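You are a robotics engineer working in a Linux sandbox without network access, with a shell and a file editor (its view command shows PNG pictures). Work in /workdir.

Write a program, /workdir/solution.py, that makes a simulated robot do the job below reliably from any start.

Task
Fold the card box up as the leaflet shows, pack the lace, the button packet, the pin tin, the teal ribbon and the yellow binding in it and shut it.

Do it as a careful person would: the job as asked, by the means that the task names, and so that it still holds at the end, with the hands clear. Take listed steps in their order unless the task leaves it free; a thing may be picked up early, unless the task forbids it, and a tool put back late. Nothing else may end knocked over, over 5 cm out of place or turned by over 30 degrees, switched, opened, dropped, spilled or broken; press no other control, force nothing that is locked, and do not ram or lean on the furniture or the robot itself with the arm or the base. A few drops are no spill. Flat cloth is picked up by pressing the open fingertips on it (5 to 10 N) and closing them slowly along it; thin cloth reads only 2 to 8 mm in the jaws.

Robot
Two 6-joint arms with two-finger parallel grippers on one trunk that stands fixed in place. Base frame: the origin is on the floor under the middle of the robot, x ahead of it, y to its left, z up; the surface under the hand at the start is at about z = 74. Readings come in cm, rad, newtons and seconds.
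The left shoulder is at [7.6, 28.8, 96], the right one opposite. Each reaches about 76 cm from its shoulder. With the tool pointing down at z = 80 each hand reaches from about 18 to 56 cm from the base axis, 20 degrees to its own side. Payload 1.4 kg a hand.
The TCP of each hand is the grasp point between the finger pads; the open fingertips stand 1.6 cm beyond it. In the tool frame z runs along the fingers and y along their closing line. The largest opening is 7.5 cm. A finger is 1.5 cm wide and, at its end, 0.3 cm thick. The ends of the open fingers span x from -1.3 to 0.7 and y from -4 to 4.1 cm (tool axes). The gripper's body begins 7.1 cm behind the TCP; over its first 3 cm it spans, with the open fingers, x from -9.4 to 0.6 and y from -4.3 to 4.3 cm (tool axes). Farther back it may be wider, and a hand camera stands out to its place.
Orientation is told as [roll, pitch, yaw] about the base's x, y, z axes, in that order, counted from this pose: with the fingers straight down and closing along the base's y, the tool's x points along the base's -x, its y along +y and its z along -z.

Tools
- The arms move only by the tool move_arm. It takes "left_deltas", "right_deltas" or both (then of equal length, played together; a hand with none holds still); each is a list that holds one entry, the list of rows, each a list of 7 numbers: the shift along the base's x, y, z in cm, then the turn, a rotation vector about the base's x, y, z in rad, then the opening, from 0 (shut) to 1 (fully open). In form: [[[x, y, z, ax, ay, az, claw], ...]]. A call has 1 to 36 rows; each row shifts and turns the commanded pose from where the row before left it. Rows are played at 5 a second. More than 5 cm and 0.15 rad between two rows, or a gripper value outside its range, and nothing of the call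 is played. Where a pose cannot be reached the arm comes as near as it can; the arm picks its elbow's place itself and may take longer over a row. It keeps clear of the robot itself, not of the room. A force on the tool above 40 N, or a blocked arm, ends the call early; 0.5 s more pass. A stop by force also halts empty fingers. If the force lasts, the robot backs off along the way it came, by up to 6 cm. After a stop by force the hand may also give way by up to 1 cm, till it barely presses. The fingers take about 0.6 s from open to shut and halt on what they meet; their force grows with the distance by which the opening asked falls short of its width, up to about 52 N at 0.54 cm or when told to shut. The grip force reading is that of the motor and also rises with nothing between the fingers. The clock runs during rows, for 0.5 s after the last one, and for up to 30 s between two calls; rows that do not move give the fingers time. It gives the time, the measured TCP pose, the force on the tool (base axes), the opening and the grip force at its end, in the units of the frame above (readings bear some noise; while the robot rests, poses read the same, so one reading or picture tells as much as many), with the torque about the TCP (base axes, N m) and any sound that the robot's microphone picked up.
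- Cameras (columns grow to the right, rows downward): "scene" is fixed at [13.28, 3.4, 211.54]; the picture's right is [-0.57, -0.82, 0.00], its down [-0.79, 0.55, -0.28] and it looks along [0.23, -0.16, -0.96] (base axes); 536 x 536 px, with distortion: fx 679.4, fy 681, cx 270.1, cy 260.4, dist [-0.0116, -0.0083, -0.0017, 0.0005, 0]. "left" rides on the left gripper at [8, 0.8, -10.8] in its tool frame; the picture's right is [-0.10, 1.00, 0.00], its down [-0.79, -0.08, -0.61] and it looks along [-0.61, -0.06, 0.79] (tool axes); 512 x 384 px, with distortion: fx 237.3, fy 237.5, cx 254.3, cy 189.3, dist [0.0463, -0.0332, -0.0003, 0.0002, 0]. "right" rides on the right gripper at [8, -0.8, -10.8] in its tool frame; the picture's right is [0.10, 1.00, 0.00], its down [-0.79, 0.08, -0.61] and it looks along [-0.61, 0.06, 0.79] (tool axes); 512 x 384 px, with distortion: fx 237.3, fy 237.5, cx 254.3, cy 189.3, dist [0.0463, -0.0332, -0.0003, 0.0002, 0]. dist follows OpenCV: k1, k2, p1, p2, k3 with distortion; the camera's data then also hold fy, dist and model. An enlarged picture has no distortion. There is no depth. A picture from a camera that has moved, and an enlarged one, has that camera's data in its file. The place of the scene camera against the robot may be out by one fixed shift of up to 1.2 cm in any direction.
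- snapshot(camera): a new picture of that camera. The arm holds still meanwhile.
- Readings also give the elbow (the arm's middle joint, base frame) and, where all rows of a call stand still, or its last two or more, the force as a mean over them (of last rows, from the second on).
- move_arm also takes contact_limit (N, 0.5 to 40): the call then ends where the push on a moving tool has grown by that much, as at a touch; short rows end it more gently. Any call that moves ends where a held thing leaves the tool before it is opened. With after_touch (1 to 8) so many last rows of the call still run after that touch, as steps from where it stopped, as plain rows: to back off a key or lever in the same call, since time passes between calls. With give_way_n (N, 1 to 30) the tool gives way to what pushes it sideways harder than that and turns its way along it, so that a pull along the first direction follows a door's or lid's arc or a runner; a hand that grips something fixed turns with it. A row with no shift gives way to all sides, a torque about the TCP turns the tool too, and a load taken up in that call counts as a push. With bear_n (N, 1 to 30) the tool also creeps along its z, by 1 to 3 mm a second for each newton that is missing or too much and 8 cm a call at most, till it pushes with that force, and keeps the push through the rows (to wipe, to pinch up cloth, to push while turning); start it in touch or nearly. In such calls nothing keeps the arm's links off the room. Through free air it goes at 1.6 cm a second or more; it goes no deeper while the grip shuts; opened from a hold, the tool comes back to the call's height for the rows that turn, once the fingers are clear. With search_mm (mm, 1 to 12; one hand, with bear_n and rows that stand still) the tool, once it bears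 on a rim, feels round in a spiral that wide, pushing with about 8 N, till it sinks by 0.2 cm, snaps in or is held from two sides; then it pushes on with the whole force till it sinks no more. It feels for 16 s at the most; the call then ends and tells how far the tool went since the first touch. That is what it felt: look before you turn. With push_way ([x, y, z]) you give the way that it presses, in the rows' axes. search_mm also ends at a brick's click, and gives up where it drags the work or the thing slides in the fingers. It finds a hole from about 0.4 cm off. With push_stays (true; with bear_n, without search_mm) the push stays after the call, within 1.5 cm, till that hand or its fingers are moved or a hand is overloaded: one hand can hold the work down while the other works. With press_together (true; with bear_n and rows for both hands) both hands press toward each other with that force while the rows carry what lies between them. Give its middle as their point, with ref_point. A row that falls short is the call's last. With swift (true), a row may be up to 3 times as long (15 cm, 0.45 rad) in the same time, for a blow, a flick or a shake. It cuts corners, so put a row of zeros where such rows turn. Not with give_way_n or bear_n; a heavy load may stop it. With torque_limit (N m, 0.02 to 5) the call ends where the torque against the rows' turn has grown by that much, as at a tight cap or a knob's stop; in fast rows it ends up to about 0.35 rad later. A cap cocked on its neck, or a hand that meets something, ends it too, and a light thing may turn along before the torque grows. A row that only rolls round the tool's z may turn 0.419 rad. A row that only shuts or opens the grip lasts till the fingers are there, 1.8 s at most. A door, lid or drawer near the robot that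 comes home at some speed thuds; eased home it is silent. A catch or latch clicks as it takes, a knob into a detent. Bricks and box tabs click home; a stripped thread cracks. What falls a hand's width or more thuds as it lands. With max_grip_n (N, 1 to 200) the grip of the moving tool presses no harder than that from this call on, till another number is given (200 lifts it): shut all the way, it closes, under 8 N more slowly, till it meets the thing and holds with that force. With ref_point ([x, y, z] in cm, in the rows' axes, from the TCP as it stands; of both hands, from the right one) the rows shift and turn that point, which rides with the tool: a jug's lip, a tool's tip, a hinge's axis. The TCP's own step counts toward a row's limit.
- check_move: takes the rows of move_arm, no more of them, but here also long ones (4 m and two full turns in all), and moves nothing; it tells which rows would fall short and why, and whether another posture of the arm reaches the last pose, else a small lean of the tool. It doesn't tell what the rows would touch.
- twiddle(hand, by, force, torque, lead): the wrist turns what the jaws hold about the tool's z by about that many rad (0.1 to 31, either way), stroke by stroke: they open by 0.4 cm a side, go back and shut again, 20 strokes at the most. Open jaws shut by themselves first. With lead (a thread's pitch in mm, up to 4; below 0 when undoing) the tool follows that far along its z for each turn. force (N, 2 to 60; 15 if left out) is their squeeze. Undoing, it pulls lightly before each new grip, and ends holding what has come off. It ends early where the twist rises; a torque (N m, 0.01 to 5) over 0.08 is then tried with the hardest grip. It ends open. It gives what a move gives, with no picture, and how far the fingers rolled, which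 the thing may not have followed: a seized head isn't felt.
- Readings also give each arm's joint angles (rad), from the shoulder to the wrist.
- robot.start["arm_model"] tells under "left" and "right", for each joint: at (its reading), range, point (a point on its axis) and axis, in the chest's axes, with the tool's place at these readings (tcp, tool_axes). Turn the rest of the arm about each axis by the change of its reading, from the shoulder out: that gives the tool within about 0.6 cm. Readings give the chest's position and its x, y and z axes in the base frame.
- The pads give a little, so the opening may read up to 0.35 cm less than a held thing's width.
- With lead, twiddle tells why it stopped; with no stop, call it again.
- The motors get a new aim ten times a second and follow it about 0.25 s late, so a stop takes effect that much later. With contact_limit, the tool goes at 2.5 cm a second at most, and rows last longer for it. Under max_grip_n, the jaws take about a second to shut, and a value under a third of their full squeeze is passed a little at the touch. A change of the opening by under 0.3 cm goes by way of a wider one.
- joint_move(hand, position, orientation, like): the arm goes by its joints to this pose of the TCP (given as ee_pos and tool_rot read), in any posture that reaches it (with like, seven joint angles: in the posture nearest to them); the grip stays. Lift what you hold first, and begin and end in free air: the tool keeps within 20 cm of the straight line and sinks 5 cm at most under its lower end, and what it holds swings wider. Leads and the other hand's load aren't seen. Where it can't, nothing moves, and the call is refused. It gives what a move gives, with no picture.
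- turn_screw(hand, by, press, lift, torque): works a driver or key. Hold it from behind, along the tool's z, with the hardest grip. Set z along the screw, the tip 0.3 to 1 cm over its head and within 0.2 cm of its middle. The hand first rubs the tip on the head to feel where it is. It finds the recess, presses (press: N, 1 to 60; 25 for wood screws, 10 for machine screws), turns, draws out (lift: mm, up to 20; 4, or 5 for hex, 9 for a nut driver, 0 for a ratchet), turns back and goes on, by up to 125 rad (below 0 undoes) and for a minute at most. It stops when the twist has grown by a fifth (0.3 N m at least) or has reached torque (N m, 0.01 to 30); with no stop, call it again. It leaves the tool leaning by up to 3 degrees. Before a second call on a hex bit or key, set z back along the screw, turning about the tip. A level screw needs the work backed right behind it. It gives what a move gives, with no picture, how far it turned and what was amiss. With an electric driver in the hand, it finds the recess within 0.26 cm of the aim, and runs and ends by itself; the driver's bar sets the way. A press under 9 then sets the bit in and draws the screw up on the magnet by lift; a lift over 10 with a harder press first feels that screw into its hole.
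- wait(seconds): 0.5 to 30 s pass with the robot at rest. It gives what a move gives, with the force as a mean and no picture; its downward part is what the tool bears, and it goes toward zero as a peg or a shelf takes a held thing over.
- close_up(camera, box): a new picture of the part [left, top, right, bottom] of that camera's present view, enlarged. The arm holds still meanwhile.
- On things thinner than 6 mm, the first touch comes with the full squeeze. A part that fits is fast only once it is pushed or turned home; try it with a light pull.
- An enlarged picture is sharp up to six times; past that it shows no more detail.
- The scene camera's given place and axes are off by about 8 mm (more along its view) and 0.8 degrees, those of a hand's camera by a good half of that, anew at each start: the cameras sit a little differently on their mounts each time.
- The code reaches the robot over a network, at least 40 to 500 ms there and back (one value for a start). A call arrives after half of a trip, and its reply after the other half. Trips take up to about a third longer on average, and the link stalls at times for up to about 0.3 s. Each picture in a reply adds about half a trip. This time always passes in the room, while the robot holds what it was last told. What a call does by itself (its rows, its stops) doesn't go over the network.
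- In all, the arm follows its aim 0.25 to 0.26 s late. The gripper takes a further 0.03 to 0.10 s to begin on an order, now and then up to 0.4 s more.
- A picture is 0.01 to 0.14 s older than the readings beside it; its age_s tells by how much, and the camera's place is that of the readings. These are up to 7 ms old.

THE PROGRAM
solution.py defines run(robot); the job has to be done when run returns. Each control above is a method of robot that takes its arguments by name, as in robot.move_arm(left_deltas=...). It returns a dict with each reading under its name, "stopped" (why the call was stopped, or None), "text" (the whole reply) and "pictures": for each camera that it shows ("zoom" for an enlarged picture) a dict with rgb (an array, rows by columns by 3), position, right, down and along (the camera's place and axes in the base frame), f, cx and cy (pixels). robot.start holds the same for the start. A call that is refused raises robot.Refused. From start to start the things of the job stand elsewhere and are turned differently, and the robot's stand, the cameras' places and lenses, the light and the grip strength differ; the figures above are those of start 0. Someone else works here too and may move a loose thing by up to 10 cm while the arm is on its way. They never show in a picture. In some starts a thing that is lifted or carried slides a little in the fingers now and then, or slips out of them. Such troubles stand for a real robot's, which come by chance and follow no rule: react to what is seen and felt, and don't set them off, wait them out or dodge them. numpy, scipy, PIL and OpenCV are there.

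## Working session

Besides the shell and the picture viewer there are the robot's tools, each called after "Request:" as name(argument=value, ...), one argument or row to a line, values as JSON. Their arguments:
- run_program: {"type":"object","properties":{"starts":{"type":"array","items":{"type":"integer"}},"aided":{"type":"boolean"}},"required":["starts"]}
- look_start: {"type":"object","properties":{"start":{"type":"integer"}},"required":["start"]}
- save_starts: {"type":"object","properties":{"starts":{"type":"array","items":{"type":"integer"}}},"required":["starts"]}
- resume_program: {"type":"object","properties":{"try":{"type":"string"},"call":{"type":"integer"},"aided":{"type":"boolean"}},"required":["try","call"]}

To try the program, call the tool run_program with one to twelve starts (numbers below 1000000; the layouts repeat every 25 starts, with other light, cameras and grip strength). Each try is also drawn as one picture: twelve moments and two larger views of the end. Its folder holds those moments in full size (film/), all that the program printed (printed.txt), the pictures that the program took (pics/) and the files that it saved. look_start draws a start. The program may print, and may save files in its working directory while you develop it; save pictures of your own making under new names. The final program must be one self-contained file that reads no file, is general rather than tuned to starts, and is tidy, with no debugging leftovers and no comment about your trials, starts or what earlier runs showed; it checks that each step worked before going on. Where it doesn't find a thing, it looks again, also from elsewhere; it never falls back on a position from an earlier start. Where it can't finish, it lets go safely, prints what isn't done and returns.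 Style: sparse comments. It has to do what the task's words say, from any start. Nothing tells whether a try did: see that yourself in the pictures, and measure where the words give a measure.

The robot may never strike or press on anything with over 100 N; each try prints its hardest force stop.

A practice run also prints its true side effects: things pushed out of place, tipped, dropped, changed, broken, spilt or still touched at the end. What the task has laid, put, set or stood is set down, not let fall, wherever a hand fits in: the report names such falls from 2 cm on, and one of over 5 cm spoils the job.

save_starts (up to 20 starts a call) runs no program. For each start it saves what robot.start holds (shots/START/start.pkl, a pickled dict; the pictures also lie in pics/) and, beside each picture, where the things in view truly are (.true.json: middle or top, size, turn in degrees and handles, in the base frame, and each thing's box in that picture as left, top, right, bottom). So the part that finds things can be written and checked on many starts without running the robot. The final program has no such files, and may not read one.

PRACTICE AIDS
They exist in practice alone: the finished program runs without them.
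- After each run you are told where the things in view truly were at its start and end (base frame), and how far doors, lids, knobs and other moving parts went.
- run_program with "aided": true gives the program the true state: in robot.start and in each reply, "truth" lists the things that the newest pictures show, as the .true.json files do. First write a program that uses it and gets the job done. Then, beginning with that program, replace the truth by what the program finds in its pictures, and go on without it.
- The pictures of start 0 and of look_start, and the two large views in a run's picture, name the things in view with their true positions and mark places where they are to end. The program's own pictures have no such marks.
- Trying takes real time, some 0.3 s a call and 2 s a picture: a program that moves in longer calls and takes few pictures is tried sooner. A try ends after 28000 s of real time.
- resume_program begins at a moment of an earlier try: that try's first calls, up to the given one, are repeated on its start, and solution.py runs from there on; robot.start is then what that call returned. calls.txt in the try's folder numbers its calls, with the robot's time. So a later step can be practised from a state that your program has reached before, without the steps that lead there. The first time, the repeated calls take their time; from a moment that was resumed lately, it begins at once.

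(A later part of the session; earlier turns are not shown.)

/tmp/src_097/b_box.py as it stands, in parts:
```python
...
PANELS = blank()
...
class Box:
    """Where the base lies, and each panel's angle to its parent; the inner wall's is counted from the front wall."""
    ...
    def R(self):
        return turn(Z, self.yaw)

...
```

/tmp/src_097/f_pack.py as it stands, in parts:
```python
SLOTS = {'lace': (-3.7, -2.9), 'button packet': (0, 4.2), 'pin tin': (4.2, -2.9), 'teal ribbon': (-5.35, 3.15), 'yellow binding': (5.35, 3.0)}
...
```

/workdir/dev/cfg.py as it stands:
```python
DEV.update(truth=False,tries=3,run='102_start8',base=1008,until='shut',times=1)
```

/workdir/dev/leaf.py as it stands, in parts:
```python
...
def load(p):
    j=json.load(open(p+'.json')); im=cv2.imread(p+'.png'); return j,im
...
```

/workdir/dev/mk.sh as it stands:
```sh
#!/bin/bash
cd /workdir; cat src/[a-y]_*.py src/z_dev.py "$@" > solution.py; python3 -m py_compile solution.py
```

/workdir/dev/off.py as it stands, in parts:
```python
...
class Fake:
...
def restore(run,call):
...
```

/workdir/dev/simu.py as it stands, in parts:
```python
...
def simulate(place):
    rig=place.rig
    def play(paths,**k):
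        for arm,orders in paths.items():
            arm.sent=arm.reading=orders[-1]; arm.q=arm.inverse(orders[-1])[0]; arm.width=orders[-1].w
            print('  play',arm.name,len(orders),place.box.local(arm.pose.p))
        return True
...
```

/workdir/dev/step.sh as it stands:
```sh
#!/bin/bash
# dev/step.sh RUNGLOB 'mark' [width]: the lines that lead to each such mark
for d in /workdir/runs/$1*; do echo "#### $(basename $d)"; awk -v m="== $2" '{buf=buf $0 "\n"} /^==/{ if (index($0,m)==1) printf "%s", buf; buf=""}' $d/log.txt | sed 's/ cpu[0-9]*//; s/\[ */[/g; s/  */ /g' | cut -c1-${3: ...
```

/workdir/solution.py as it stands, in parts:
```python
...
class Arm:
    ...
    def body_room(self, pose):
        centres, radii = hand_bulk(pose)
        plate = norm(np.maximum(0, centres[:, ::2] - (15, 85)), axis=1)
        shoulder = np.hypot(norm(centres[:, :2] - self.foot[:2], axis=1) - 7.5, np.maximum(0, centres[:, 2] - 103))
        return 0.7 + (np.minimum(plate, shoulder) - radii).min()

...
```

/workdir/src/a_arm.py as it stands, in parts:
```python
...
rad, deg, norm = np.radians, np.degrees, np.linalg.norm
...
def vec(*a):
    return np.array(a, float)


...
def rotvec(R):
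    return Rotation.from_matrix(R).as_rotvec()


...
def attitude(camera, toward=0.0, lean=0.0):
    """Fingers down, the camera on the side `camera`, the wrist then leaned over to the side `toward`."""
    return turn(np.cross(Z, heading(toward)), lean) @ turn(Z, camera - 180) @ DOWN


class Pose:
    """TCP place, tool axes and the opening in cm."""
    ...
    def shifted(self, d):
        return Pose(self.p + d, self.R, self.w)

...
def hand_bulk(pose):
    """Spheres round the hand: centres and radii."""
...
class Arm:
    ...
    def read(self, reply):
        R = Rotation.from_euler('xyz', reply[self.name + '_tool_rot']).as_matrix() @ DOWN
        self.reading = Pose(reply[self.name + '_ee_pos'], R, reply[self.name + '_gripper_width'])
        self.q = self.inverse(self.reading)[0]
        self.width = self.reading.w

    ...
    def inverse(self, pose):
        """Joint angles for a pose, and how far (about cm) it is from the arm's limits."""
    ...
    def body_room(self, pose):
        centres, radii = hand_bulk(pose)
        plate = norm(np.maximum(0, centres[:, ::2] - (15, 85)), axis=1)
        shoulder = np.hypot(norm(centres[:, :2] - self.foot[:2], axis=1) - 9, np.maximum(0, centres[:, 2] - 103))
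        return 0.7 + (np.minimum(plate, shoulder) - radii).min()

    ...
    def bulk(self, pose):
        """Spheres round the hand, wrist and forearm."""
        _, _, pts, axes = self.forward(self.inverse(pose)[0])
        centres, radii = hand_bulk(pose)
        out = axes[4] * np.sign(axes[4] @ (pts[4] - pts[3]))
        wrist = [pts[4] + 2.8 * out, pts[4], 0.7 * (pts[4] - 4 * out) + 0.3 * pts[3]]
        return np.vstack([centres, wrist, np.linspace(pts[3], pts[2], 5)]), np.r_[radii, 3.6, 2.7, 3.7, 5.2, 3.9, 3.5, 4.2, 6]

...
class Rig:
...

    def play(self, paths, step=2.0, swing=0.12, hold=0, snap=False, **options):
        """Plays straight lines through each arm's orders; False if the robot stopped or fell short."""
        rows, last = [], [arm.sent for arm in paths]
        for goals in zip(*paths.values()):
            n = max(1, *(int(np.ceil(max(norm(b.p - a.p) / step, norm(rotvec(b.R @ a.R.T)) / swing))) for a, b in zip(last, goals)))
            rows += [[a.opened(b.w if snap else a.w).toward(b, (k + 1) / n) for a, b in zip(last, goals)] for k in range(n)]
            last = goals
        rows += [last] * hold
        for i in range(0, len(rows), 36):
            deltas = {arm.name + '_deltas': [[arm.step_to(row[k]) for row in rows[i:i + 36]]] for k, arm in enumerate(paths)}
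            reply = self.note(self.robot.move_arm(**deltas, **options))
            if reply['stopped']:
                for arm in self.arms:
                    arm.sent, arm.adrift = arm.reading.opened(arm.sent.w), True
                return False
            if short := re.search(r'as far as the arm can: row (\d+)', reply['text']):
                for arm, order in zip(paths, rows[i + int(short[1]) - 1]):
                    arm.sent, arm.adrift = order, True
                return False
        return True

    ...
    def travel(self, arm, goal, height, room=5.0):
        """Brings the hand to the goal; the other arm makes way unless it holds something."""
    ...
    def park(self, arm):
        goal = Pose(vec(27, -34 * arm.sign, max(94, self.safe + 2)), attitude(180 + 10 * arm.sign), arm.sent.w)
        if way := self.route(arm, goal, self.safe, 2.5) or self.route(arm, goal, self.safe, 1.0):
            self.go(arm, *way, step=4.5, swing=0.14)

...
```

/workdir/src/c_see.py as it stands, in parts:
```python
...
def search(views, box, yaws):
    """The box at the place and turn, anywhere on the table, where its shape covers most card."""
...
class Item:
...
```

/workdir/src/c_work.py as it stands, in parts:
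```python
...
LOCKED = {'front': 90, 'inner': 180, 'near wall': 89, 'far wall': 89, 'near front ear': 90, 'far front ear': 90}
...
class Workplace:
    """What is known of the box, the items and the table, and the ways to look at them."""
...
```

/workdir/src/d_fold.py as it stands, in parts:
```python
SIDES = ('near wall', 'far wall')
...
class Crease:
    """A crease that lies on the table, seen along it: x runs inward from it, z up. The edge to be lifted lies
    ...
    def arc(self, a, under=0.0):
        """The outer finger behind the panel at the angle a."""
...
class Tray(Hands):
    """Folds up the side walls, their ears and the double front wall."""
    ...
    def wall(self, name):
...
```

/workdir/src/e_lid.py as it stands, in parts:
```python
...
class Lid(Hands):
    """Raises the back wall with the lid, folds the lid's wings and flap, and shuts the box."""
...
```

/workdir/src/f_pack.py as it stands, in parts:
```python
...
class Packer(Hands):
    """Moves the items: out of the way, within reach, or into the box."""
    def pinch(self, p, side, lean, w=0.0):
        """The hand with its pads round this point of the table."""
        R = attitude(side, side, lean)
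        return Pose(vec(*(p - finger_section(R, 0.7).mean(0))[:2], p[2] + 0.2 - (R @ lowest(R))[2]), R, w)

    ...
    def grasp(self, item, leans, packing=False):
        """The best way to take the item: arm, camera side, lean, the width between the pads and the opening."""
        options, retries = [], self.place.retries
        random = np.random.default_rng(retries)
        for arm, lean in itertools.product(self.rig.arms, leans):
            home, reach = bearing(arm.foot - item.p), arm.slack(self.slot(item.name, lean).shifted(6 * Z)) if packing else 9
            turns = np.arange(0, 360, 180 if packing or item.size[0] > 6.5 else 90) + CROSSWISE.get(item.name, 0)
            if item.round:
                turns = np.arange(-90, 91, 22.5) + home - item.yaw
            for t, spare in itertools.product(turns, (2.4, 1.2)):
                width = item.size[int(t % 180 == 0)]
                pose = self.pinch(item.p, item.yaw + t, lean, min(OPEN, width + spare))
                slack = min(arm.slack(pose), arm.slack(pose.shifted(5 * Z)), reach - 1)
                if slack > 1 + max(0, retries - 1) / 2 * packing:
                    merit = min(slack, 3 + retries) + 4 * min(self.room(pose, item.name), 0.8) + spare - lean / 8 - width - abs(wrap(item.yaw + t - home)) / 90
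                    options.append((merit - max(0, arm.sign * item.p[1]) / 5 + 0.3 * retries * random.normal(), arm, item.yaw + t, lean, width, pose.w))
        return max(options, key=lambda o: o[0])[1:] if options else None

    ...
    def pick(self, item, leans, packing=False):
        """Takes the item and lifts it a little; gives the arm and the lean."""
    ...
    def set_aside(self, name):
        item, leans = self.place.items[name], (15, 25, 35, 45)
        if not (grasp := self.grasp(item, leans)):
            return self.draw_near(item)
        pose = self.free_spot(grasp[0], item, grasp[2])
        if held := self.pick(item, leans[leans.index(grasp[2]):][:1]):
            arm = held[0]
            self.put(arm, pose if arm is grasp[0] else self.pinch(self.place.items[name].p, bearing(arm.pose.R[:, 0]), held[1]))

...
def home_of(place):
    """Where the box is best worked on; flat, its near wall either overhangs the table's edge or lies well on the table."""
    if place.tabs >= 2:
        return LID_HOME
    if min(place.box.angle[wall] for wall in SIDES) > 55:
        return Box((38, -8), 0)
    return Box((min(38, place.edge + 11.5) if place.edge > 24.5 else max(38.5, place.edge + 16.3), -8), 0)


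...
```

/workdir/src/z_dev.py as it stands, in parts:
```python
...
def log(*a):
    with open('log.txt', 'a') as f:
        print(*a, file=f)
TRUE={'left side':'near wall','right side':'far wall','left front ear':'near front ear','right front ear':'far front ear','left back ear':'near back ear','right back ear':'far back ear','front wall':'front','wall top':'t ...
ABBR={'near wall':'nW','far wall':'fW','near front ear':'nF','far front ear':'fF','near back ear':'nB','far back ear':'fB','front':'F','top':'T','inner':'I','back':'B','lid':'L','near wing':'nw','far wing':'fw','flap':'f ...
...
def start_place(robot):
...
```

```bash
cd /workdir && cat > dev/body.py <<'E'
def run(robot):
    place=start_place(robot); rig=place.rig; arm=rig.left; p=Packer(place)
    S=pickle.load(open('/workdir/runs/097_start17/state691.pkl','rb')); log('error',deg(S['arms'][0][1]),arm.foot,robot.start['chest position'])
    rig.travel(arm,p.pinch(vec(32,41,74),263,15,7.5).shifted(14*Z),88)
    def ok(pose):
        s=arm.sent; row=[*(pose.p-s.p),*rotvec(pose.R@s.R.T),1.0]
        t=robot.check_move(left_deltas=[[[float(a) for a in row]]])['text']
        return 'body' in t,t
    log(ok(p.pinch(vec(20,41,74),263,15,7.5).shifted(2*Z))[1])
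    for y in (30,41,50):
      for side in (263,219,173):
        for lean in (0,15):
          for dz in (0,5):
            out=''
            for x in (27,25,23,21,19):
                pose=p.pinch(vec(x,y,74),side,lean,7.5).shifted(dz*Z)
                if arm.inverse(pose)[1]<0.3: out+=' lim'; continue
                bad=ok(pose)[0]; out+=' %s%.1f(J3 %.0f)'%('X' if bad else '',arm.body_room(pose),deg(arm.inverse(pose)[0][2]))
                if bad: break
            log(y,side,lean,dz,out)
E
echo "DEV.update(truth=False,tries=3)" > dev/cfg.py; dev/mk.sh dev/cfg.py dev/body.py
```

```text
(no output)
```

Request:
run_program(
  starts=[17],
  aided=true,
)

```text
start 17: the program ran to its end; ended at 61 s after 149 calls; force stops 0; side effects: none; picture: runs/104_start17/film.png
truly, at the start (base frame, cm): card box middle [33.5, -6.4, 74.1], turned 29.0 degrees; lace middle [33.7, 31.6, 74.9], turned 45.0 degrees; card box inside top [33.4, -6.2, 74.3], turned 29.0 degrees; button packet middle [23.2, 41.3, 74.9], turned 172.0 degrees; pin tin middle [34.5, -43.2, 74.9], turned 170.0 degrees; teal ribbon middle [50.7, -29.8, 74.9], turned 164.0 degrees; yellow binding middle [28.6, -35.2, 74.9], turned 50.0 degrees; card box back wall middle [28.4, 2.9, 74.1], turned to -0.0 degrees (shut 90.0, open 0.0); card box inner wall middle [41.1, -20.4, 74.1], turned to -0.0 degrees (shut 90.0, open 0.0); card box wall top middle [39.8, -18.1, 74.1], turned to -0.0 degrees (shut 90.0, open 0.0); card box lid middle [23.6, 11.7, 74.1], turned to -0.0 degrees (shut 90.0, open 0.0); card box front wall middle [38.5, -15.7, 74.1], turned to -0.0 degrees (shut 90.0, open 0.0); card box left front ear middle [28.5, -21.3, 74.1], turned to -0.0 degrees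 (shut 90.0, open 0.0); card box left back ear middle [18.3, -2.7, 74.1], turned to 0.0 degrees (shut 90.0, open 0.0); card box right back ear middle [38.5, 8.4, 74.1], turned to 0.0 degrees (shut 90.0, open 0.0); card box left lid wing middle [14.2, 6.9, 74.1], turned to 0.0 degrees (shut 90.0, open 0.0)
truly, at the end (base frame, cm): card box middle [33.5, -6.4, 74.1], turned 29.0 degrees; lace middle [33.7, 31.6, 74.9], turned 45.0 degrees; card box inside top [33.4, -6.2, 74.3], turned 29.0 degrees; button packet middle [23.2, 41.3, 74.9], turned 172.0 degrees; pin tin middle [34.5, -43.2, 74.9], turned 170.0 degrees; teal ribbon middle [50.7, -29.8, 74.9], turned 164.0 degrees; yellow binding middle [28.6, -35.2, 74.9], turned 50.0 degrees; card box inner wall middle [41.1, -20.4, 74.1], turned to -0.0 degrees (shut 90.0, open 0.0); card box wall top middle [39.8, -18.1, 74.1], turned to -0.0 degrees (shut 90.0, open 0.0); card box front wall middle [38.5, -15.7, 74.1], turned to -0.0 degrees (shut 90.0, open 0.0); card box left front ear middle [28.5, -21.3, 74.1], turned to -0.0 degrees (shut 90.0, open 0.0); card box right front ear middle [48.8, -10.3, 74.1], turned to -0.0 degrees (shut 90.0, open 0.0); card box left side middle [23.3, -11.9, 74.1], turned to 0.0 degrees (shut 90.0, open 0.0); card box right lid wing middle [32.7, 17.1, 74.1], turned to 0.0 degrees (shut 90.0, open 0.0); card box lid flap middle [19.0, 20.2, 74.1], turned to 0.0 degrees (shut 90.0, open 0.0); card box right side middle [43.6, -0.8, 74.1], turned to 0.0 degrees (shut 90.0, open 0.0)
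truly, parts that move: card box back wall turns from 90 (shut) to 0 (open) degrees: -0 at the start, -0 to -0 on the way, -0 at the end; card box inner wall turns from 90 (shut) to 0 (open) degrees: -0 at the start, -0 to -0 on the way, -0 at the end; card box wall top turns from 90 (shut) to 0 (open) degrees: -0 at the start, -0 to -0 on the way, -0 at the end; card box lid turns from 90 (shut) to 0 (open) degrees: -0 at the start, -0 to -0 on the way, -0 at the end; card box front wall turns from 90 (shut) to 0 (open) degrees: -0 at the start, -0 to -0 on the way, -0 at the end; card box left front ear turns from 90 (shut) to 0 (open) degrees: -0 at the start, -0 to -0 on the way, -0 at the end; card box left back ear turns from 90 (shut) to 0 (open) degrees: 0 at the start, 0 to 0 on the way, 0 at the end; card box right back ear turns from 90 (shut) to 0 (open) degrees: 0 at the start, 0 to 0 on the way, 0 at the end
```

```bash
cd /workdir && cat runs/104_start17/log.txt | cut -c1-400
```

```text
error [ 0.66 -0.02  0.52  0.68  0.46  1.82] [ 6.   30.01 95.98] [0.0, 0.01, 95.98]
left hand would fall short: row 1 (row 1: the arm would meet the robot's body; short by 4.2 cm and 0.0 rad; no clear posture reaches the last pose from here)
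30 263 0 0  7.9(J3 148) 5.9(J3 152) 3.9(J3 157) X1.9(J3 161)
30 263 0 5  7.9(J3 144) 5.9(J3 148) 3.9(J3 152) X1.9(J3 156)
30 263 15 0  7.8(J3 150) 5.8(J3 155) 3.8(J3 159) X1.8(J3 163)
30 263 15 5  7.8(J3 146) 5.8(J3 150) 3.8(J3 154) X1.8(J3 158)
30 219 0 0  5.0(J3 142) 3.3(J3 147) 1.6(J3 151) -0.1(J3 156) X-0.5(J3 160)
30 219 0 5  5.3(J3 138) 3.4(J3 143) 1.6(J3 147) -0.1(J3 152) X-0.5(J3 156)
30 219 15 0  X2.1(J3 154)
30 219 15 5  4.0(J3 149) 2.3(J3 153) 0.8(J3 157) X-0.6(J3 161)
30 173 0 0  2.6(J3 140) 0.6(J3 145) -0.8(J3 150) 1.2(J3 154) X-0.0(J3 159)
30 173 0 5  2.6(J3 137) 0.6(J3 141) -0.8(J3 146) X1.2(J3 150)
30 173 15 0  X-0.3(J3 155)
30 173 15 5  -0.2(J3 151) 0.0(J3 155) X0.4(J3 159)
41 263 0 0  7.9(J3 137) 5.9(J3 141) 3.9(J3 145) X1.9(J3 148)
41 263 0 5  7.9(J3 134) 5.9(J3 138) 3.9(J3 141) X1.9(J3 145)
41 263 15 0  7.8(J3 146) 5.8(J3 151) 3.8(J3 155) X1.8(J3 159)
41 263 15 5  7.8(J3 142) 5.8(J3 146) 3.8(J3 150) X1.8(J3 154)
41 219 0 0  5.0(J3 133) 3.3(J3 138) 1.8(J3 142) 0.1(J3 146) X-0.7(J3 149)
41 219 0 5  5.5(J3 130) 3.6(J3 134) 1.8(J3 138) 0.1(J3 142) -0.7(J3 146)
41 219 15 0  X2.1(J3 149)
41 219 15 5  2.7(J3 145) 0.8(J3 149) -1.0(J3 152) X0.6(J3 155)
41 173 0 0  3.5(J3 135) 2.1(J3 139) 1.6(J3 144) 1.6(J3 148) 1.6(J3 152)
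41 173 0 5  7.4(J3 132) 6.0(J3 136) 4.7(J3 140) 3.6(J3 144) 2.8(J3 148)
41 173 15 0  X-0.3(J3 148)
41 173 15 5  4.2(J3 144) 4.2(J3 147) 3.5(J3 151) 2.8(J3 154) X2.4(J3 157)
50 263 0 0  7.9(J3 121) 5.9(J3 125) 3.9(J3 128) 1.9(J3 131) -0.1(J3 134)
50 263 0 5  7.9(J3 118) 5.9(J3 122) 3.9(J3 125) 1.9(J3 128) -0.1(J3 131)
50 263 15 0  7.8(J3 135) 5.8(J3 138) 3.8(J3 142) 1.8(J3 145) X-0.2(J3 148)
50 263 15 5  7.8(J3 131) 5.8(J3 135) 3.8(J3 138) 1.8(J3 141) -0.2(J3 144)
50 219 0 0  5.0(J3 119) 3.3(J3 123) 2.0(J3 127) 1.6(J3 130) 1.1(J3 133)
50 219 0 5  8.3(J3 116) 7.1(J3 120) 5.1(J3 124) 3.1(J3 127) 1.1(J3 130)
50 219 15 0  X2.1(J3 136)
50 219 15 5  5.1(J3 133) 4.3(J3 136) 4.2(J3 139) 3.1(J3 142) 1.1(J3 144)
50 173 0 0  3.5(J3 123) 2.1(J3 127) 1.6(J3 131) 1.6(J3 134) 1.6(J3 138)
50 173 0 5  7.4(J3 120) 6.8(J3 124) 6.6(J3 128) 4.9(J3 131) 2.9(J3 135)
50 173 15 0  -0.3(J3 134) -0.8(J3 137) -0.8(J3 140) -0.8(J3 143) -0.8(J3 145)
50 173 15 5  4.2(J3 130) 4.2(J3 133) 4.2(J3 136) 4.2(J3 139) 3.0(J3 141)
```

```bash
cd /workdir && python3 - <<'E'
import sys; sys.path.insert(0,'dev'); from ed import *
sub(A,"norm(centres[:, :2] - self.foot[:2], axis=1) - 9,","norm(centres[:, :2] - self.foot[:2], axis=1) - 7.5,")
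E
cat > dev/replan.py <<'E'
import sys; sys.path.insert(0,'/workdir/dev')
import off
from off import *
lines=[]
off.log=lambda *a: lines.append(' '.join(map(str,a)))
def body_room(self,pose,front=None):
    centres, radii = hand_bulk(pose)
    plate = norm(np.maximum(0, centres[:, ::2] - (front or FRONT[0], 85)), axis=1)
    shoulder = np.hypot(norm(centres[:, :2] - self.foot[:2], axis=1) - 7.5, np.maximum(0, centres[:, 2] - 103))
    return 0.7 + (np.minimum(plate, shoulder) - radii).min()
Arm.body_room=body_room; FRONT=[15]
def simulate(place,rooms):
    rig=place.rig
    def play(paths,**k):
        for arm,orders in paths.items():
            rooms+=0 if 0 else [] if 0 else []
    def play(paths,**k):
        for arm,orders in paths.items():
            for o in orders: rooms.append(arm.body_room(o,15))
            arm.sent=arm.reading=orders[-1]; arm.q=arm.inverse(orders[-1])[0]; arm.width=orders[-1].w
        return True
    rig.play=play
for d in [d for p in sys.argv[2:] for d in sorted(glob.glob('runs/%s*'%p))]:
    marks=re.findall(r'== (.*) \| call (\d+)',open(d+'/log.txt').read())
    for (a,call),(b,_) in zip(marks,marks[1:]):
        m,*s=b.split(); s=' '.join(s)
        if not re.search(sys.argv[1],b): continue
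        out=[]
        for FRONT[0] in (15,18):
            place=restore(d[5:],int(call)); rooms=[]; simulate(place,rooms); lines.clear()
            try: getattr(Tray(place) if hasattr(Tray,m) else Lid(place) if hasattr(Lid,m) else Packer(place),m)(s); r=''
            except Trouble as t: r=str(t)
            out.append('%4.1f %s %s'%(min(rooms+[99]),[l.split('merit ')[1] for l in lines if l.startswith('pair')],r))
        print(d[5:],'edge %.0f x%.0f'%(place.edge,place.box.origin[0]),b,' | '.join(out),flush=True)
E
sed -i '/rooms+=0 if 0/d' dev/replan.py; python3 - <<'E'
s=open('/workdir/dev/replan.py').read()
s=s.replace("""    def play(paths,**k):
        for arm,orders in paths.items():
    def play""","    def play")
open('/workdir/dev/replan.py','w').write(s)
E
(timeout 280 python3 dev/replan.py 'wall near|near wall|near front|near back' 097_start9 097_start10 097_start11 097_start14 097_start8 > /tmp/o1 2>&1 &  timeout 280 python3 dev/replan.py 'wall near|near wall|near front|near back' 097_start15 097_start16 097_start17 097_start18 097_start19 > /tmp/o2 2>&1; wait); cat /tmp/o1 /tmp/o2
```

```text
097_start9 edge 28 x38 wall near wall  3.9 ['-0.5']  |  3.9 ['-1.4'] 
097_start9 edge 28 x39 wall near wall  4.4 ['-1.6']  |  4.4 ['-2.3'] 
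097_start9 edge 28 x39 wall near wall  4.8 ['-2.4']  |  4.8 ['-3.0'] 
097_start9 edge 28 x39 fold_ear near back ear  5.5 ['4.9', '5.4']  |  6.1 ['4.9', '5.3'] 
097_start9 edge 28 x39 fold_ear near front ear  1.4 ['3.9', '4.2']  |  1.4 ['3.9', '4.2'] 
097_start10 edge 31 x39 wall near wall  7.3 ['-0.9']  |  7.3 ['-1.4'] 
097_start10 edge 31 x40 fold_ear near back ear  5.7 ['5.3', '3.4']  |  5.7 ['5.3', '3.4'] 
097_start10 edge 31 x40 fold_ear near front ear  7.6 ['4.9', '5.1']  |  8.6 ['4.9', '5.0'] 
097_start10 edge 31 x39 fold_ear near back ear  6.4 ['1.8']  |  6.4 ['1.4'] 
097_start11 edge 22 x38 wall near wall  6.1 ['6.4', '1.2']  |  6.1 ['6.4', '0.8'] 
097_start11 edge 22 x38 fold_ear near back ear  4.6 ['6.3', '3.7']  |  4.6 ['6.3', '3.0'] 
097_start11 edge 22 x38 fold_ear near front ear  5.4 ['6.5', '5.3']  |  6.4 ['6.5', '5.2'] 
097_start14 edge 23 x39 wall near wall  4.3 ['6.3', '0.3']  |  6.2 ['6.3', '-0.2'] 
097_start14 edge 23 x40 fold_ear near back ear  6.7 ['3.9', '0.3']  |  6.7 ['3.9', '0.3'] 
097_start14 edge 23 x40 fold_ear near front ear  6.3 ['5.7', '5.1']  |  6.3 ['5.7', '5.1'] 
097_start14 edge 23 x39 fold_ear near back ear  5.7 ['1.0']  |  5.7 ['1.0'] 
097_start8 edge 32 x38 wall near wall  5.1 ['0.3']  |  5.1 ['-0.7'] 
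097_start8 edge 32 x39 fold_ear near back ear  6.8 ['5.0', '3.1']  |  6.8 ['5.0', '3.1'] 
097_start8 edge 32 x39 fold_ear near front ear  6.3 ['5.7', '5.3']  |  7.2 ['5.7', '5.2'] 
097_start8 edge 32 x39 stand_wall near wall 10.8 ['4.9']  | 10.8 ['4.9'] 
097_start15 edge 26 x38 wall near wall  5.5 ['0.2']  |  5.5 ['-0.9'] 
097_start15 edge 26 x39 fold_ear near back ear  6.0 ['4.1', '5.4']  |  7.2 ['4.1', '5.3'] 
097_start15 edge 26 x39 fold_ear near front ear  4.6 ['4.9', '5.0']  |  4.6 ['4.9', '5.0'] 
097_start16 edge 21 x38 wall near wall  3.9 ['6.3', '-0.7']  |  5.6 ['6.2', '-1.9'] 
097_start16 edge 21 x38 fold_ear near back ear  4.2 ['5.1', '2.9']  |  4.2 ['4.7', '2.4'] 
097_start16 edge 21 x38 fold_ear near front ear  5.7 ['5.3', '5.2']  |  6.6 ['5.3', '4.9'] 
097_start16 edge 21 x39 stand_wall near wall  6.5 ['6.3']  |  6.5 ['6.0'] 
097_start16 edge 21 x38 stand_wall near wall  6.2 ['6.2']  |  6.2 ['5.2'] 
097_start16 edge 21 x39 stand_wall near wall  5.4 ['6.4']  |  5.4 ['5.6'] 
097_start17 edge 17 x38 wall near wall  5.6 ['6.7', '-0.1']  |  6.5 ['6.7', '-0.5'] 
097_start17 edge 17 x39 fold_ear near back ear  4.5 ['5.4', '3.4']  |  4.5 ['5.2', '2.9'] 
097_start17 edge 17 x39 fold_ear near front ear  2.7 ['5.8', '5.4']  |  2.7 ['5.8', '5.3'] 
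097_start18 edge 24 x41 wall near wall  6.1 ['6.6', '2.9']  |  6.1 ['6.6', '2.9'] 
097_start18 edge 24 x38 fold_ear near back ear  4.4 ['6.2', '3.7']  |  4.4 ['6.2', '3.1'] 
097_start18 edge 24 x38 fold_ear near front ear  5.1 ['6.1', '5.4']  |  6.1 ['6.1', '5.3'] 
097_start18 edge 24 x38 stand_wall near wall  8.4 ['6.1']  |  8.4 ['6.1'] 
097_start18 edge 24 x38 stand_wall near wall  8.9 ['5.1']  |  8.9 ['5.1'] 
097_start18 edge 24 x39 fold_ear near back ear  5.1 ['2.3']  |  5.1 ['2.0'] 
097_start19 edge 30 x38 wall near wall  6.3 ['0.2']  |  6.3 ['-0.9'] 
097_start19 edge 30 x38 fold_ear near back ear  4.3 ['5.5', '3.4']  |  4.3 ['5.2', '2.7'] 
097_start19 edge 30 x38 fold_ear near front ear  5.0 ['5.2', '5.2']  |  6.0 ['5.2', '5.2'] 
```

```bash
cd /workdir && dev/step.sh 097_start9 'wall near wall' 200 | head -70
```

```text
#### 097_start9
pair left [0, 1, 30, 4.8, 14] hold [2.61 -5.23 1.86] [-0.21 0.42 -0.88] room 2.6 merit -0.5
pin r tip [1.84 -3.42 0.07] F [-3.82 -0.57 -22.85] w0.00 lag0.11 6.6 (38.5 -9.5 -2) nW1 nF0 nB0
NOTE ["left hand out of reach, approached as far as the arm can: row 2 (row 2: the arm would meet the robot's body; short by 0.8 cm and 0.0 rad)"]
slide l tip [-13.74 1.15 0.07] F [7.77 -5.14 -7.91] w7.54 lag0.11 4.0 (38.5 -9.5 -2) nW0 nF0 nB0
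lifted l tip [-14.38 1.31 0.89] F [8.51 -1.77 -2. ] w6.09 lag0.12 5.8 (38.8 -9.4 -3) nW11 nF0 nB0
 . l tip [-13.62 1.31 1.21] F [7.98 -1.6 -1.42] w5.35 lag0.12 5.6 (38.9 -9.3 -4) nW14 nF0 nB0
 . l tip [-13.52 1.06 1.38] F [7.84 -1.6 -0.53] w4.65 lag0.13 6.0 (39.0 -9.2 -5) nW15 nF0 nB0
NOTE ['stopped in row 1 (left hand): the arm was blocked (hand on something outside); the commanded pose is now the measured one']
adrift left [-1.02 0.28 -0.28] [0.54 -0.15 0.32 1.27 -1. 1.06]
adrift right [-0.03 0.22 0.78] [-0.13 -0.63 -0.57 1.09 -0.99 0.43]
 look5 mis 0.01 off [-0.47 1.56] 2.7 
== wall near wall | call 251 t459 (39.1 -9.1 -5) nW5? fW87? fF-27 fB-27? fw1
pair left [0, 1, 30, 4.8, 14] hold [2.62 -5.19 1.86] [-0.21 0.42 -0.88] room 2.2 merit -3.7
pin r tip [1.74 -3.45 0.11] F [-3.83 -0.6 -22.88] w0.00 lag0.11 6.7 (39.1 -9.1 -5) nW5 nF0 nB0
NOTE ["left hand out of reach, approached as far as the arm can: row 3 (row 3: the arm would meet the robot's body; short by 0.4 cm and 0.0 rad)"]
slide l tip [-13.75 1.05 -0.37] F [6.97 -3.05 -4.38] w7.49 lag0.10 4.3 (39.1 -9.1 -5) nW4 nF0 nB0
lifted l tip [-14.12 1.17 0.65] F [7.89 -0.23 0.43] w6.12 lag0.12 6.1 (39.2 -9.1 -6) nW18 nF0 nB0
 . l tip [-13.35 1.19 1.07] F [7.32 -0.04 0.91] w5.41 lag0.11 5.8 (39.3 -9.0 -6) nW20 nF0 nB0
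 . l tip [-13.19 1.07 1.49] F [7.15 -0.16 1.17] w4.70 lag0.11 5.9 (39.4 -9.0 -7) nW26 nF0 nB0
NOTE ['stopped in row 1 (left hand): the arm was blocked (hand on something outside); the commanded pose is now the measured one']
adrift left [-1.19 0.36 -0.45] [0.56 -0.03 0.38 1.56 -1.25 0.84]
adrift right [0.05 0.29 0.82] [-0.19 -0.27 -1.2 1.52 -1.26 0.62]
 look6 mis 0.04 off [-0.42 1.56] 3.3 
== wall near wall | call 273 t506 (39.5 -8.9 -8) nW14? fW87? fF-27? fB-27? fw1
pair left [0, 1, 30, 4.8, 14] hold [2.27 -5.77 1.75] [0.15 0.45 -0.88] room 1.9 merit -5.8
pin r tip [1.23 -3.77 -0.12] F [-3.5 -0.26 -22.6 ] w0.00 lag0.17 9.5 (39.5 -8.9 -8) nW14 nF0 nB0
slide l tip [-13.42 0.8 -0.63] F [5.84 -1.34 -1.4 ] w7.51 lag0.08 4.3 (39.5 -8.9 -8) nW13 nF0 nB0
lifted l tip [-13.53 1.08 0.6 ] F [7.27 0.5 1.69] w6.12 lag0.11 6.2 (39.6 -8.9 -8) nW32 nF0 nB0
 . l tip [-12.49 1.07 1.25] F [6.7 0.38 1.24] w5.39 lag0.10 5.6 (39.6 -8.9 -8) nW38 nF0 nB0
 . l tip [-11.85 1.03 1.95] F [5.98 0.12 0.87] w4.64 lag0.09 4.9 (39.6 -8.9 -8) nW50 nF0 nB0
 . l tip [-9.94 1.06 2.93] F [3.92 -0.62 0.22] w3.60 lag0.07 3.4 (39.6 -8.9 -8) nW79 nF0 nB0
 . l tip [-9.91 1.06 2.93] F [3.3 0.07 2.04] w3.60 lag0.06 3.7 (39.6 -8.9 -8) nW80 nF0 nB0
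 . l tip [-9.59 1.15 3.26] F [3.67 0.08 2.32] w3.60 lag0.07 4.0 (39.7 -8.9 -8) nW88 nF0 nB0
 . l tip [-9.24 1.21 3.23] F [4.78 -0.21 0.77] w3.60 lag0.08 4.3 (39.7 -8.9 -8) nW94 nF0 nB0
 . l tip [-8.69 1.24 3.05] F [5.63 -0.43 -1. ] w3.57 lag0.08 4.4 (39.7 -8.9 -8) nW106 nF0 nB0
 . l tip [-7.65 1.25 2.6 ] F [5.56 -0.3 -1.83] w3.57 lag0.09 4.1 (39.7 -8.9 -8) nW129 nF0 nB0
 . l tip [-7.5 1.35 2.54] F [5.99 -0.35 -1.56] w3.61 lag0.11 4.5 (39.7 -8.9 -8) nW132 nF0 nB0
press l tip [-7.49 1.25 2.3 ] F [4.85 -0.24 -6.26] w3.61 lag0.10 3.0 (39.7 -8.9 -8) nW136 nF-4 nB-4
press l tip [-7.39 1.33 2.07] F [6.47 -0.71 -10.41] w3.56 lag0.13 4.2 (39.7 -8.9 -8) nW139 nF-9 nB-9
press l tip [-7.35 1.32 1.79] F [7.38 -1.06 -14.72] w3.56 lag0.16 5.6 (39.7 -8.9 -8) nW144 nF-19 nB-19
press l tip [-7.37 1.31 1.54] F [7.71 -1.54 -19.49] w3.56 lag0.18 7.4 (39.7 -8.9 -8) nW148 nF-30 nB-30
 look7 mis 0.00 off [-0.42 1.66] 2.5 
== wall near wall | call 304 t568 (39.6 -8.9 -8) nW84? fW87? nF-12 fF-27? nB-12 fB-27? fw1?
```

```bash
cd /workdir && cat > dev/body.py <<'E'
def run(robot):
    place=start_place(robot); rig=place.rig; p=Packer(place); data=[]
    def bad(arm,pose):
        s=arm.sent; row=[*(pose.p-s.p),*rotvec(pose.R@s.R.T),pose.w/7.5]
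        t=robot.check_move(**{arm.name+'_deltas':[[[float(a) for a in row]]]})['text']
        return 'body' in t
    def bound(arm,pose,tag):
        lo,hi=-8,6
        if bad(arm,pose.shifted(hi*X)): return log(tag,'always')
        for _ in range(6):
            m=(lo+hi)/2
            if arm.inverse(pose.shifted(m*X))[1]<0.1 and m>lo: 
                if not bad(arm,pose.shifted(m*X)): return log(tag,'limit')
            if bad(arm,pose.shifted(m*X)): lo=m
            else: hi=m
        q=pose.shifted(hi*X); c,r=arm.bulk(q); k=(c[:18,0]-r[:18]+99*(c[:18,2]-r[:18]>85.5)).argmin()
        log(tag,'x%.1f room %.1f'%(q.p[0],arm.body_room(q)),k,c[k],r[k],deg(arm.inverse(q)[0]).round()); data.append((arm.name,vars(q)))
    rig.park(rig.right); arm=rig.left
    rig.travel(arm,Pose(vec(33,-2,88),attitude(90,90,20),7.5),88)
    for y in (-8,4):
        box=Box((38,y),0)
        for camera,lean in ((1,30),(1,20),(1,10),(1,-10)):
            c=Crease(box,'near wall',0,camera,lean,4.8,14); pose,tip,_=c.arc(0,1.0)
            bound(arm,pose,'wall y%d cam%d lean%d'%(y,camera,lean))
    rig.travel(arm,p.pinch(vec(32,25,74),263,15,7.5).shifted(14*Z),88)
    for y in (15,30,41):
        for side,lean in ((263,15),(263,0),(219,15),(219,30),(130,15)):
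            bound(arm,p.pinch(vec(26,y,74),side,lean,7.5),'pinch y%d side%d lean%d'%(y,side,lean))
    pickle.dump(data,open('bounds.pkl','wb'))
E
dev/mk.sh dev/cfg.py dev/body.py
```

```text
(no output)
```

Request:
run_program(
  starts=[9],
  aided=true,
)

```text
start 9: the program ran to its end; ended at 30 s after 159 calls; force stops 0; side effects: none; picture: runs/105_start9/film.png
truly, at the start (base frame, cm): card box middle [45.8, -10.4, 74.1], turned -22.0 degrees; lace middle [43.8, 27.6, 74.9], turned 79.0 degrees; card box inside top [45.8, -10.3, 74.3], turned -22.0 degrees; button packet middle [56.3, 34.0, 74.9], turned -146.0 degrees; pin tin middle [53.2, -45.4, 74.9], turned 106.0 degrees; teal ribbon middle [40.0, -42.0, 74.9], turned -115.0 degrees; yellow binding middle [70.1, -27.9, 74.9], turned -177.0 degrees; card box left front ear middle [31.0, -15.9, 74.1], turned to -0.0 degrees (shut 90.0, open 0.0); card box left side middle [35.1, -6.0, 74.1], turned to 0.0 degrees (shut 90.0, open 0.0); card box front wall middle [41.7, -20.2, 74.1], turned to -0.0 degrees (shut 90.0, open 0.0); card box wall top middle [40.7, -22.7, 74.1], turned to -0.0 degrees (shut 90.0, open 0.0); card box inner wall middle [39.7, -25.2, 74.1], turned to 0.0 degrees (shut 90.0, open 0.0); card box left back ear middle [39.1, 3.7, 74.1], turned to 0.0 degrees (shut 90.0, open 0.0); card box right front ear middle [52.4, -24.8, 74.1], turned to -0.0 degrees (shut 90.0, open 0.0); card box back wall middle [49.8, -0.7, 74.1], turned to -0.0 degrees (shut 90.0, open 0.0); card box right side middle [56.5, -14.8, 74.1], turned to 0.0 degrees (shut 90.0, open 0.0)
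truly, at the end (base frame, cm): card box middle [45.8, -10.4, 74.1], turned -22.0 degrees; lace middle [43.8, 27.6, 74.9], turned 79.0 degrees; card box inside top [45.8, -10.3, 74.3], turned -22.0 degrees; button packet middle [56.3, 34.0, 74.9], turned -146.0 degrees; pin tin middle [53.2, -45.4, 74.9], turned 106.0 degrees; teal ribbon middle [40.0, -42.0, 74.9], turned -115.0 degrees; yellow binding middle [70.1, -27.9, 74.9], turned -177.0 degrees; card box left lid wing middle [44.0, 12.9, 74.1], turned to 0.0 degrees (shut 90.0, open 0.0); card box inner wall middle [39.7, -25.2, 74.1], turned to 0.0 degrees (shut 90.0, open 0.0); card box wall top middle [40.7, -22.7, 74.1], turned to -0.0 degrees (shut 90.0, open 0.0); card box left front ear middle [31.0, -15.9, 74.1], turned to -0.0 degrees (shut 90.0, open 0.0); card box left back ear middle [39.1, 3.7, 74.1], turned to 0.0 degrees (shut 90.0, open 0.0); card box front wall middle [41.7, -20.2, 74.1], turned to -0.0 degrees (shut 90.0, open 0.0); card box lid flap middle [57.3, 17.5, 74.1], turned to 0.0 degrees (shut 90.0, open 0.0); card box lid middle [53.7, 8.6, 74.1], turned to 0.0 degrees (shut 90.0, open 0.0); card box right front ear middle [52.4, -24.8, 74.1], turned to -0.0 degrees (shut 90.0, open 0.0)
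truly, parts that move: card box left front ear turns from 90 (shut) to 0 (open) degrees: -0 at the start, -0 to -0 on the way, -0 at the end; card box left side turns from 90 (shut) to 0 (open) degrees: 0 at the start, 0 to 0 on the way, 0 at the end; card box front wall turns from 90 (shut) to 0 (open) degrees: -0 at the start, -0 to -0 on the way, -0 at the end; card box wall top turns from 90 (shut) to 0 (open) degrees: -0 at the start, -0 to -0 on the way, -0 at the end; card box inner wall turns from 90 (shut) to 0 (open) degrees: 0 at the start, 0 to 0 on the way, 0 at the end; card box left back ear turns from 90 (shut) to 0 (open) degrees: 0 at the start, 0 to 0 on the way, 0 at the end; card box right front ear turns from 90 (shut) to 0 (open) degrees: -0 at the start, -0 to -0 on the way, -0 at the end; card box back wall turns from 90 (shut) to 0 (open) degrees: -0 at the start, -0 to -0 on the way, -0 at the end
```

```bash
cd /workdir && cat runs/105_start9/log.txt | cut -c1-400
```

```text
wall y-8 cam1 lean30 x25.4 room 4.2 10 [ 20.22 -11.34  85.02] 1.7 [ 65.  35. 119.  -6.  86. -34.]
wall y-8 cam1 lean20 x25.4 room 4.2 10 [ 20.19 -13.38  84.24] 1.7 [ 67.  39. 108.  10.  93. -32.]
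wall y-8 cam1 lean10 x25.2 room 4.0 9 [ 19.95 -11.54  85.37] 1.7 [ 70.  45.  96.  25.  99. -28.]
wall y-8 cam1 lean-10 x23.8 room 3.7 11 [ 19.7  -10.08  82.31] 1.7 [ 72.  60.  69.  56. 105. -11.]
wall y4 cam1 lean30 x25.4 room 4.2 10 [20.22  0.66 85.02] 1.7 [ 54.  21. 145. -17.  80. -43.]
wall y4 cam1 lean20 x25.4 room 4.2 10 [20.19 -1.38 84.24] 1.7 [ 58.  24. 137.  -4.  89. -40.]
wall y4 cam1 lean10 x25.2 room 4.0 9 [19.95  0.46 85.37] 1.7 [ 62.  28. 128.   9.  97. -35.]
wall y4 cam1 lean-10 x23.8 room 3.7 11 [19.7   1.92 82.31] 1.7 [ 66.  39. 110.  34. 106. -17.]
pinch y15 side263 lean15 limit
pinch y15 side263 lean0 x22.8 room 3.7 1 [19.25 16.75 78.9 ] 1.2 [ 32.  13. 151.  16.  90. 115.]
pinch y15 side219 lean15 x27.7 room 3.2 17 [19.27  7.88 85.29] 1.8 [ 35.  20. 137.  18. 104.  74.]
pinch y15 side219 lean30 x29.2 room 3.0 17 [19.11  6.51 82.12] 1.8 [ 43.  22. 137.  16. 120.  80.]
pinch y15 side130 lean15 x25.6 room 2.5 17 [18.6  23.67 85.29] 1.8 [ 37.  15. 146.   4.  87. -13.]
pinch y30 side263 lean15 x23.0 room 3.8 1 [19.35 30.78 79.3 ] 1.2 [  2.   5. 159.  15. 105.  84.]
pinch y30 side263 lean0 x22.8 room 3.7 1 [19.25 31.75 78.9 ] 1.2 [-13.   9. 157.  14.  90.  70.]
pinch y30 side219 lean15 x27.7 room 3.2 17 [19.27 22.88 85.29] 1.8 [  1.  11. 151.   6. 100.  39.]
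pinch y30 side219 lean30 x29.2 room 3.0 17 [19.11 21.51 82.12] 1.8 [  9.   9. 159.  -9. 112.  44.]
pinch y30 side130 lean15 x25.6 room 2.5 17 [18.6  38.67 85.29] 1.8 [ -1.   8. 156.   7.  78. -50.]
pinch y41 side263 lean15 x23.0 room 3.8 1 [19.35 41.78 79.3 ] 1.2 [-32.   9. 155.   7. 102.  50.]
pinch y41 side263 lean0 x22.8 room 3.7 1 [19.25 42.75 78.9 ] 1.2 [-41.  17. 145.  18.  90.  42.]
pinch y41 side219 lean15 x27.7 room 3.2 17 [19.27 33.88 85.29] 1.8 [-26.  15. 146.   4.  93.  12.]
pinch y41 side219 lean30 x29.4 room 3.2 17 [19.33 32.51 82.12] 1.8 [-22.  12. 158. -18.  99.  15.]
pinch y41 side130 lean15 x22.5 room -0.5 17 [15.54 49.67 85.29] 1.8 [-35.  10. 152.  16.  75. -84.]
```

```bash
cd /workdir && python3 - <<'E'
import sys; sys.path.insert(0,'dev'); from ed import *
sub(A,"plate = norm(np.maximum(0, centres[:, ::2] - (15, 85)), axis=1)","plate = norm(np.maximum(0, np.abs(centres) - (19, 48, 85)), axis=1)")
E
cat > dev/edges.py <<'E'
import sys; sys.path.insert(0,'/workdir/dev')
import off
from off import *
lines=[]
off.log=lambda *a: lines.append(' '.join(map(str,a)))
def simulate(place,rooms):
    rig=place.rig
    def play(paths,**k):
        for arm,orders in paths.items():
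            for o in orders: rooms.append(arm.body_room(o))
            arm.sent=arm.reading=orders[-1]; arm.q=arm.inverse(orders[-1])[0]; arm.width=orders[-1].w
        return True
    rig.play=play
for run in sys.argv[1:]:
    call=int(re.search(r'== calibrated \| call (\d+)',open('runs/%s/log.txt'%run).read())[1])
    for edge,x in ((25,36.5),(26,37.5),(27,38.5),(28,39.5),(29,40.5),(22,38.5),(23,39.5),(25,41.3),(26,42.3),(27,43.3)):
        out=[]
        for name in SIDES[::-1]:
            place=restore(run,call); rooms=[]; simulate(place,rooms); lines.clear(); place.edge=edge; place.box=Box((x,-8),0)
            if name=='near wall': place.box.angle['far wall']=87; place.box.angle['near wall']=2
            try: Tray(place).wall(name); r=''
            except Trouble as t: r=str(t)
            out.append('%4.1f %s %s'%(min(rooms+[99]),[l.split('hold')[0][5:]+l.split('room ')[1].replace('merit','m') for l in lines if l.startswith('pair')],r))
        print(run,edge,x,' | '.join(out),flush=True)
E
(timeout 280 python3 dev/edges.py 097_start9 > /tmp/o1 2>&1 &  timeout 280 python3 dev/edges.py 097_start15 > /tmp/o2 2>&1; wait); cat /tmp/o1 /tmp/o2; python3 - <<'E'
import json,glob
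import re
for d in sorted(glob.glob('/workdir/runs/0[89]*')):
    try:
        import pickle; f=sorted(glob.glob(d+'/state*.pkl'))[-1]; S=pickle.load(open(f,'rb')); print(d.split('start')[-1],'%.1f'%S['edge'],end='; ')
    except Exception as e: pass
E
```

```text
097_start9 25 36.5  0.8 ['right [0, -1, 10, -23.1, 0] 3.8 m -0.1']  |  1.0 ['right [-5, 1, -20, 4.8, 14] 2.1 m -5.8'] 
097_start9 26 37.5  1.7 ['right [0, -1, 10, -23.1, 0] 3.7 m -0.0']  |  0.1 ['left [0, 1, 30, 4.8, 14] 2.7 m -3.5'] 
097_start9 27 38.5  2.7 ['right [0, -1, 10, -23.1, 0] 3.7 m 0.1']  |  1.0 ['left [0, 1, 30, 4.8, 14] 2.5 m -2.1'] 
097_start9 28 39.5  3.7 ['right [0, -1, 10, -23.1, 0] 3.7 m 0.2']  |  1.7 ['left [0, 1, 30, 4.8, 14] 2.4 m -2.1'] 
097_start9 29 40.5  3.2 ['left [4, 1, 30, -23.1, 0] 3.3 m -0.8']  |  2.5 ['left [0, 1, 30, 4.8, 14] 2.2 m -2.1'] 
097_start9 22 38.5  2.7 ['right [0, -1, 10, -23.1, 0] 3.7 m 0.1']  |  0.5 ['right  5.5 m 6.3', 'left [0, 1, 30, 4.8, 14] 2.5 m -2.1'] 
097_start9 23 39.5  3.7 ['right [0, -1, 10, -23.1, 0] 3.7 m 0.2']  |  1.3 ['right  4.9 m 6.3', 'left [0, 1, 30, 4.8, 14] 2.4 m -2.1'] 
097_start9 25 41.3  3.7 ['left [4, 1, 30, -23.1, 0] 3.2 m -0.8']  |  3.0 ['right  4.2 m 6.5', 'left [0, 1, 30, 4.8, 14] 2.1 m -2.1'] 
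097_start9 26 42.3  4.8 ['left [4, 1, 30, -23.1, 0] 3.1 m -0.9']  |  4.0 ['right  4.0 m 6.6', 'left [0, 1, 30, 4.8, 14] 2.0 m -2.5'] 
097_start9 27 43.3  5.8 ['left [4, 1, 30, -23.1, 0] 2.9 m -1.3']  |  7.0 ['right  3.8 m 6.4', 'right [0, 1, -20, 4.8, 14] 2.2 m -2.5'] 
097_start15 25 36.5  0.5 ['left [4, 1, 20, -23.1, 0] 4.2 m -1.1']  |  1.4 ['right [-5, 1, -20, 4.8, 14] 1.1 m -9.6'] 
097_start15 26 37.5  0.5 ['right [4, -1, 30, -23.1, 0] 2.8 m -0.3']  |  1.2 ['left [0, 1, 30, 4.8, 14] 3.1 m -3.6'] 
097_start15 27 38.5  2.6 ['left [4, 1, 20, -23.1, 0] 3.9 m -0.1']  |  2.3 ['left [0, 1, 30, 4.8, 14] 3.1 m -1.7'] 
097_start15 28 39.5  3.6 ['left [4, 1, 20, -23.1, 0] 3.8 m 0.3']  |  3.3 ['left [0, 1, 30, 4.8, 14] 3.0 m -1.3'] 
097_start15 29 40.5  4.6 ['left [4, 1, 20, -23.1, 0] 3.6 m 0.1']  |  4.3 ['left [0, 1, 30, 4.8, 14] 2.9 m -1.0'] 
097_start15 22 38.5  2.6 ['left [4, 1, 20, -23.1, 0] 3.9 m -0.1']  |  2.2 ['right  4.5 m 6.3', 'left [0, 1, 30, 4.8, 14] 3.1 m -1.7'] 
097_start15 23 39.5  3.6 ['left [4, 1, 20, -23.1, 0] 3.8 m 0.3']  |  3.3 ['right  4.3 m 6.4', 'left [0, 1, 30, 4.8, 14] 3.0 m -1.3'] 
097_start15 25 41.3  5.4 ['left [4, 1, 20, -23.1, 0] 3.5 m 0.0']  |  5.1 ['right  3.9 m 6.4', 'left [0, 1, 30, 4.8, 14] 2.8 m -0.9'] 
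097_start15 26 42.3  6.4 ['left [4, 1, 20, -23.1, 0] 3.4 m -0.1']  |  3.9 ['right  4.6 m 6.2', 'left [0, 1, 30, 4.8, 14] 2.7 m -1.1'] 
097_start15 27 43.3  7.4 ['left [4, 1, 20, -23.1, 0] 3.2 m -0.3']  |  5.1 ['right  5.3 m 6.3', 'left [0, 1, 30, 4.8, 14] 2.7 m -1.3'] 
0 28.0; 13 27.0; 14 23.0; 17 17.5; 19 31.5; 6 33.0; 0 28.0; 13 27.0; 14 23.0; 17 17.0; 19 30.0; 6 33.0; 0 28.0; 13 27.0; 14 23.0; 17 17.0; 19 29.0; 6 33.0; 0 28.0; 13 27.0; 14 23.0; 19 30.0; 2 28.0; 6 33.0; 0 28.0; 1 27.0; 12 28.0; 13 26.5; 2 28.0; 3 23.0; 4 28.0; 5 23.0; 6 33.0; 7 23.5; 1 27.0; 1 27.0; 12 27.5; 12 27.5; 12 27.5; 13 26.5; 13 26.5; 6 32.0; 10 31.0; 11 22.5; 14 23.0; 15 27.0; 16 21.0; 17 17.0; 18 23.5; 19 30.0; 8 31.5; 9 27.0; 11 22.5; 16 21.0; 
```

```bash
cd /workdir && python3 - <<'E'
import sys; sys.path.insert(0,'dev'); from ed import *
sub(P,"""        return Box((38, -8), 0)
    return Box((min(38, place.edge + 11.5) if place.edge > 24.5 else max(38.5, place.edge + 16.3), -8), 0)""","""        return Box((39, -8), 0)
    return Box((min(39.7, place.edge + 11.8) if place.edge > 26.2 else max(39.5, place.edge + 16.3), -8), 0)""")
sub(P,"item, leans = self.place.items[name], (15, 25, 35, 45)\n        if not (grasp := self.grasp(item, leans)):","item = self.place.items[name]\n        if not (grasp := self.grasp(item, (0, 15, 25, 35, 45))):")
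sub(P,"self.pick(item, leans[leans.index(grasp[2]):][:1])","self.pick(item, [grasp[2]])")
sub(P,"+ spare - lean / 8 - width","+ spare - abs(lean - 15) / 8 - width")
E
cat > dev/grasps.py <<'E'
import sys; sys.path.insert(0,'/workdir/dev')
from off import *
for n in range(20):
    place=Workplace(Fake(n)); place.box=Box((39,-9),11,{**dict.fromkeys(PANELS,0.0),**LOCKED,'near back ear':88,'far back ear':88,'back':33,'near wing':85,'far wing':85,'flap':55}); place.tabs=2
    T={}
    for f in glob.glob('/workdir/shots/%d/pics/*.true.json'%n):
        J=json.load(open(f)); J=J if isinstance(J,list) else J.get('things',J)
        for t in J:
            if t['name'] in SLOTS: T[t['name']]=t
    place.items={k:Item(k,vec(*t['centre'][:2],74),t['yaw']) for k,t in T.items()}
    p=Packer(place); out=[]
    for k,it in place.items.items():
        g=p.grasp(it,(15,22,30,37),True)
        if not g:
            a=p.grasp(it,(0,15,25,35,45)); out.append('%s(%.0f %.0f %.0f):%s'%(k[:4],*it.p[:2],it.yaw,'aside %s lean%d'%(a[0].name,a[2]) if a else 'DRAW'))
    print(n,len(T),out,flush=True)
E
python3 dev/grasps.py;  echo "DEV.update(truth=False,tries=3,run='102_start8',base=1008,until='shut',times=1)" > dev/cfg.py && dev/mk.sh dev/cfg.py
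```

```text
0 5 ['butt(62 9 -35):aside left lean35']
1 5 []
2 5 []
3 5 ['butt(30 20 120):aside left lean15']
4 5 []
5 5 ['lace(65 43 114):DRAW']
6 5 ['butt(71 33 -90):aside left lean45']
7 5 []
8 5 []
9 5 ['yell(70 -28 -177):aside right lean45']
10 5 ['teal(74 -36 39):DRAW']
11 5 ['butt(61 33 170):aside left lean25']
12 5 []
13 5 []
14 5 ['butt(62 34 -16):aside left lean25']
15 5 []
16 5 ['teal(66 -18 -84):aside right lean35']
17 5 ['butt(23 41 172):aside left lean0']
18 5 ['teal(71 -30 124):aside right lean45']
19 5 ['butt(69 23 103):aside left lean45', 'pin (71 -27 170):aside right lean45']
```

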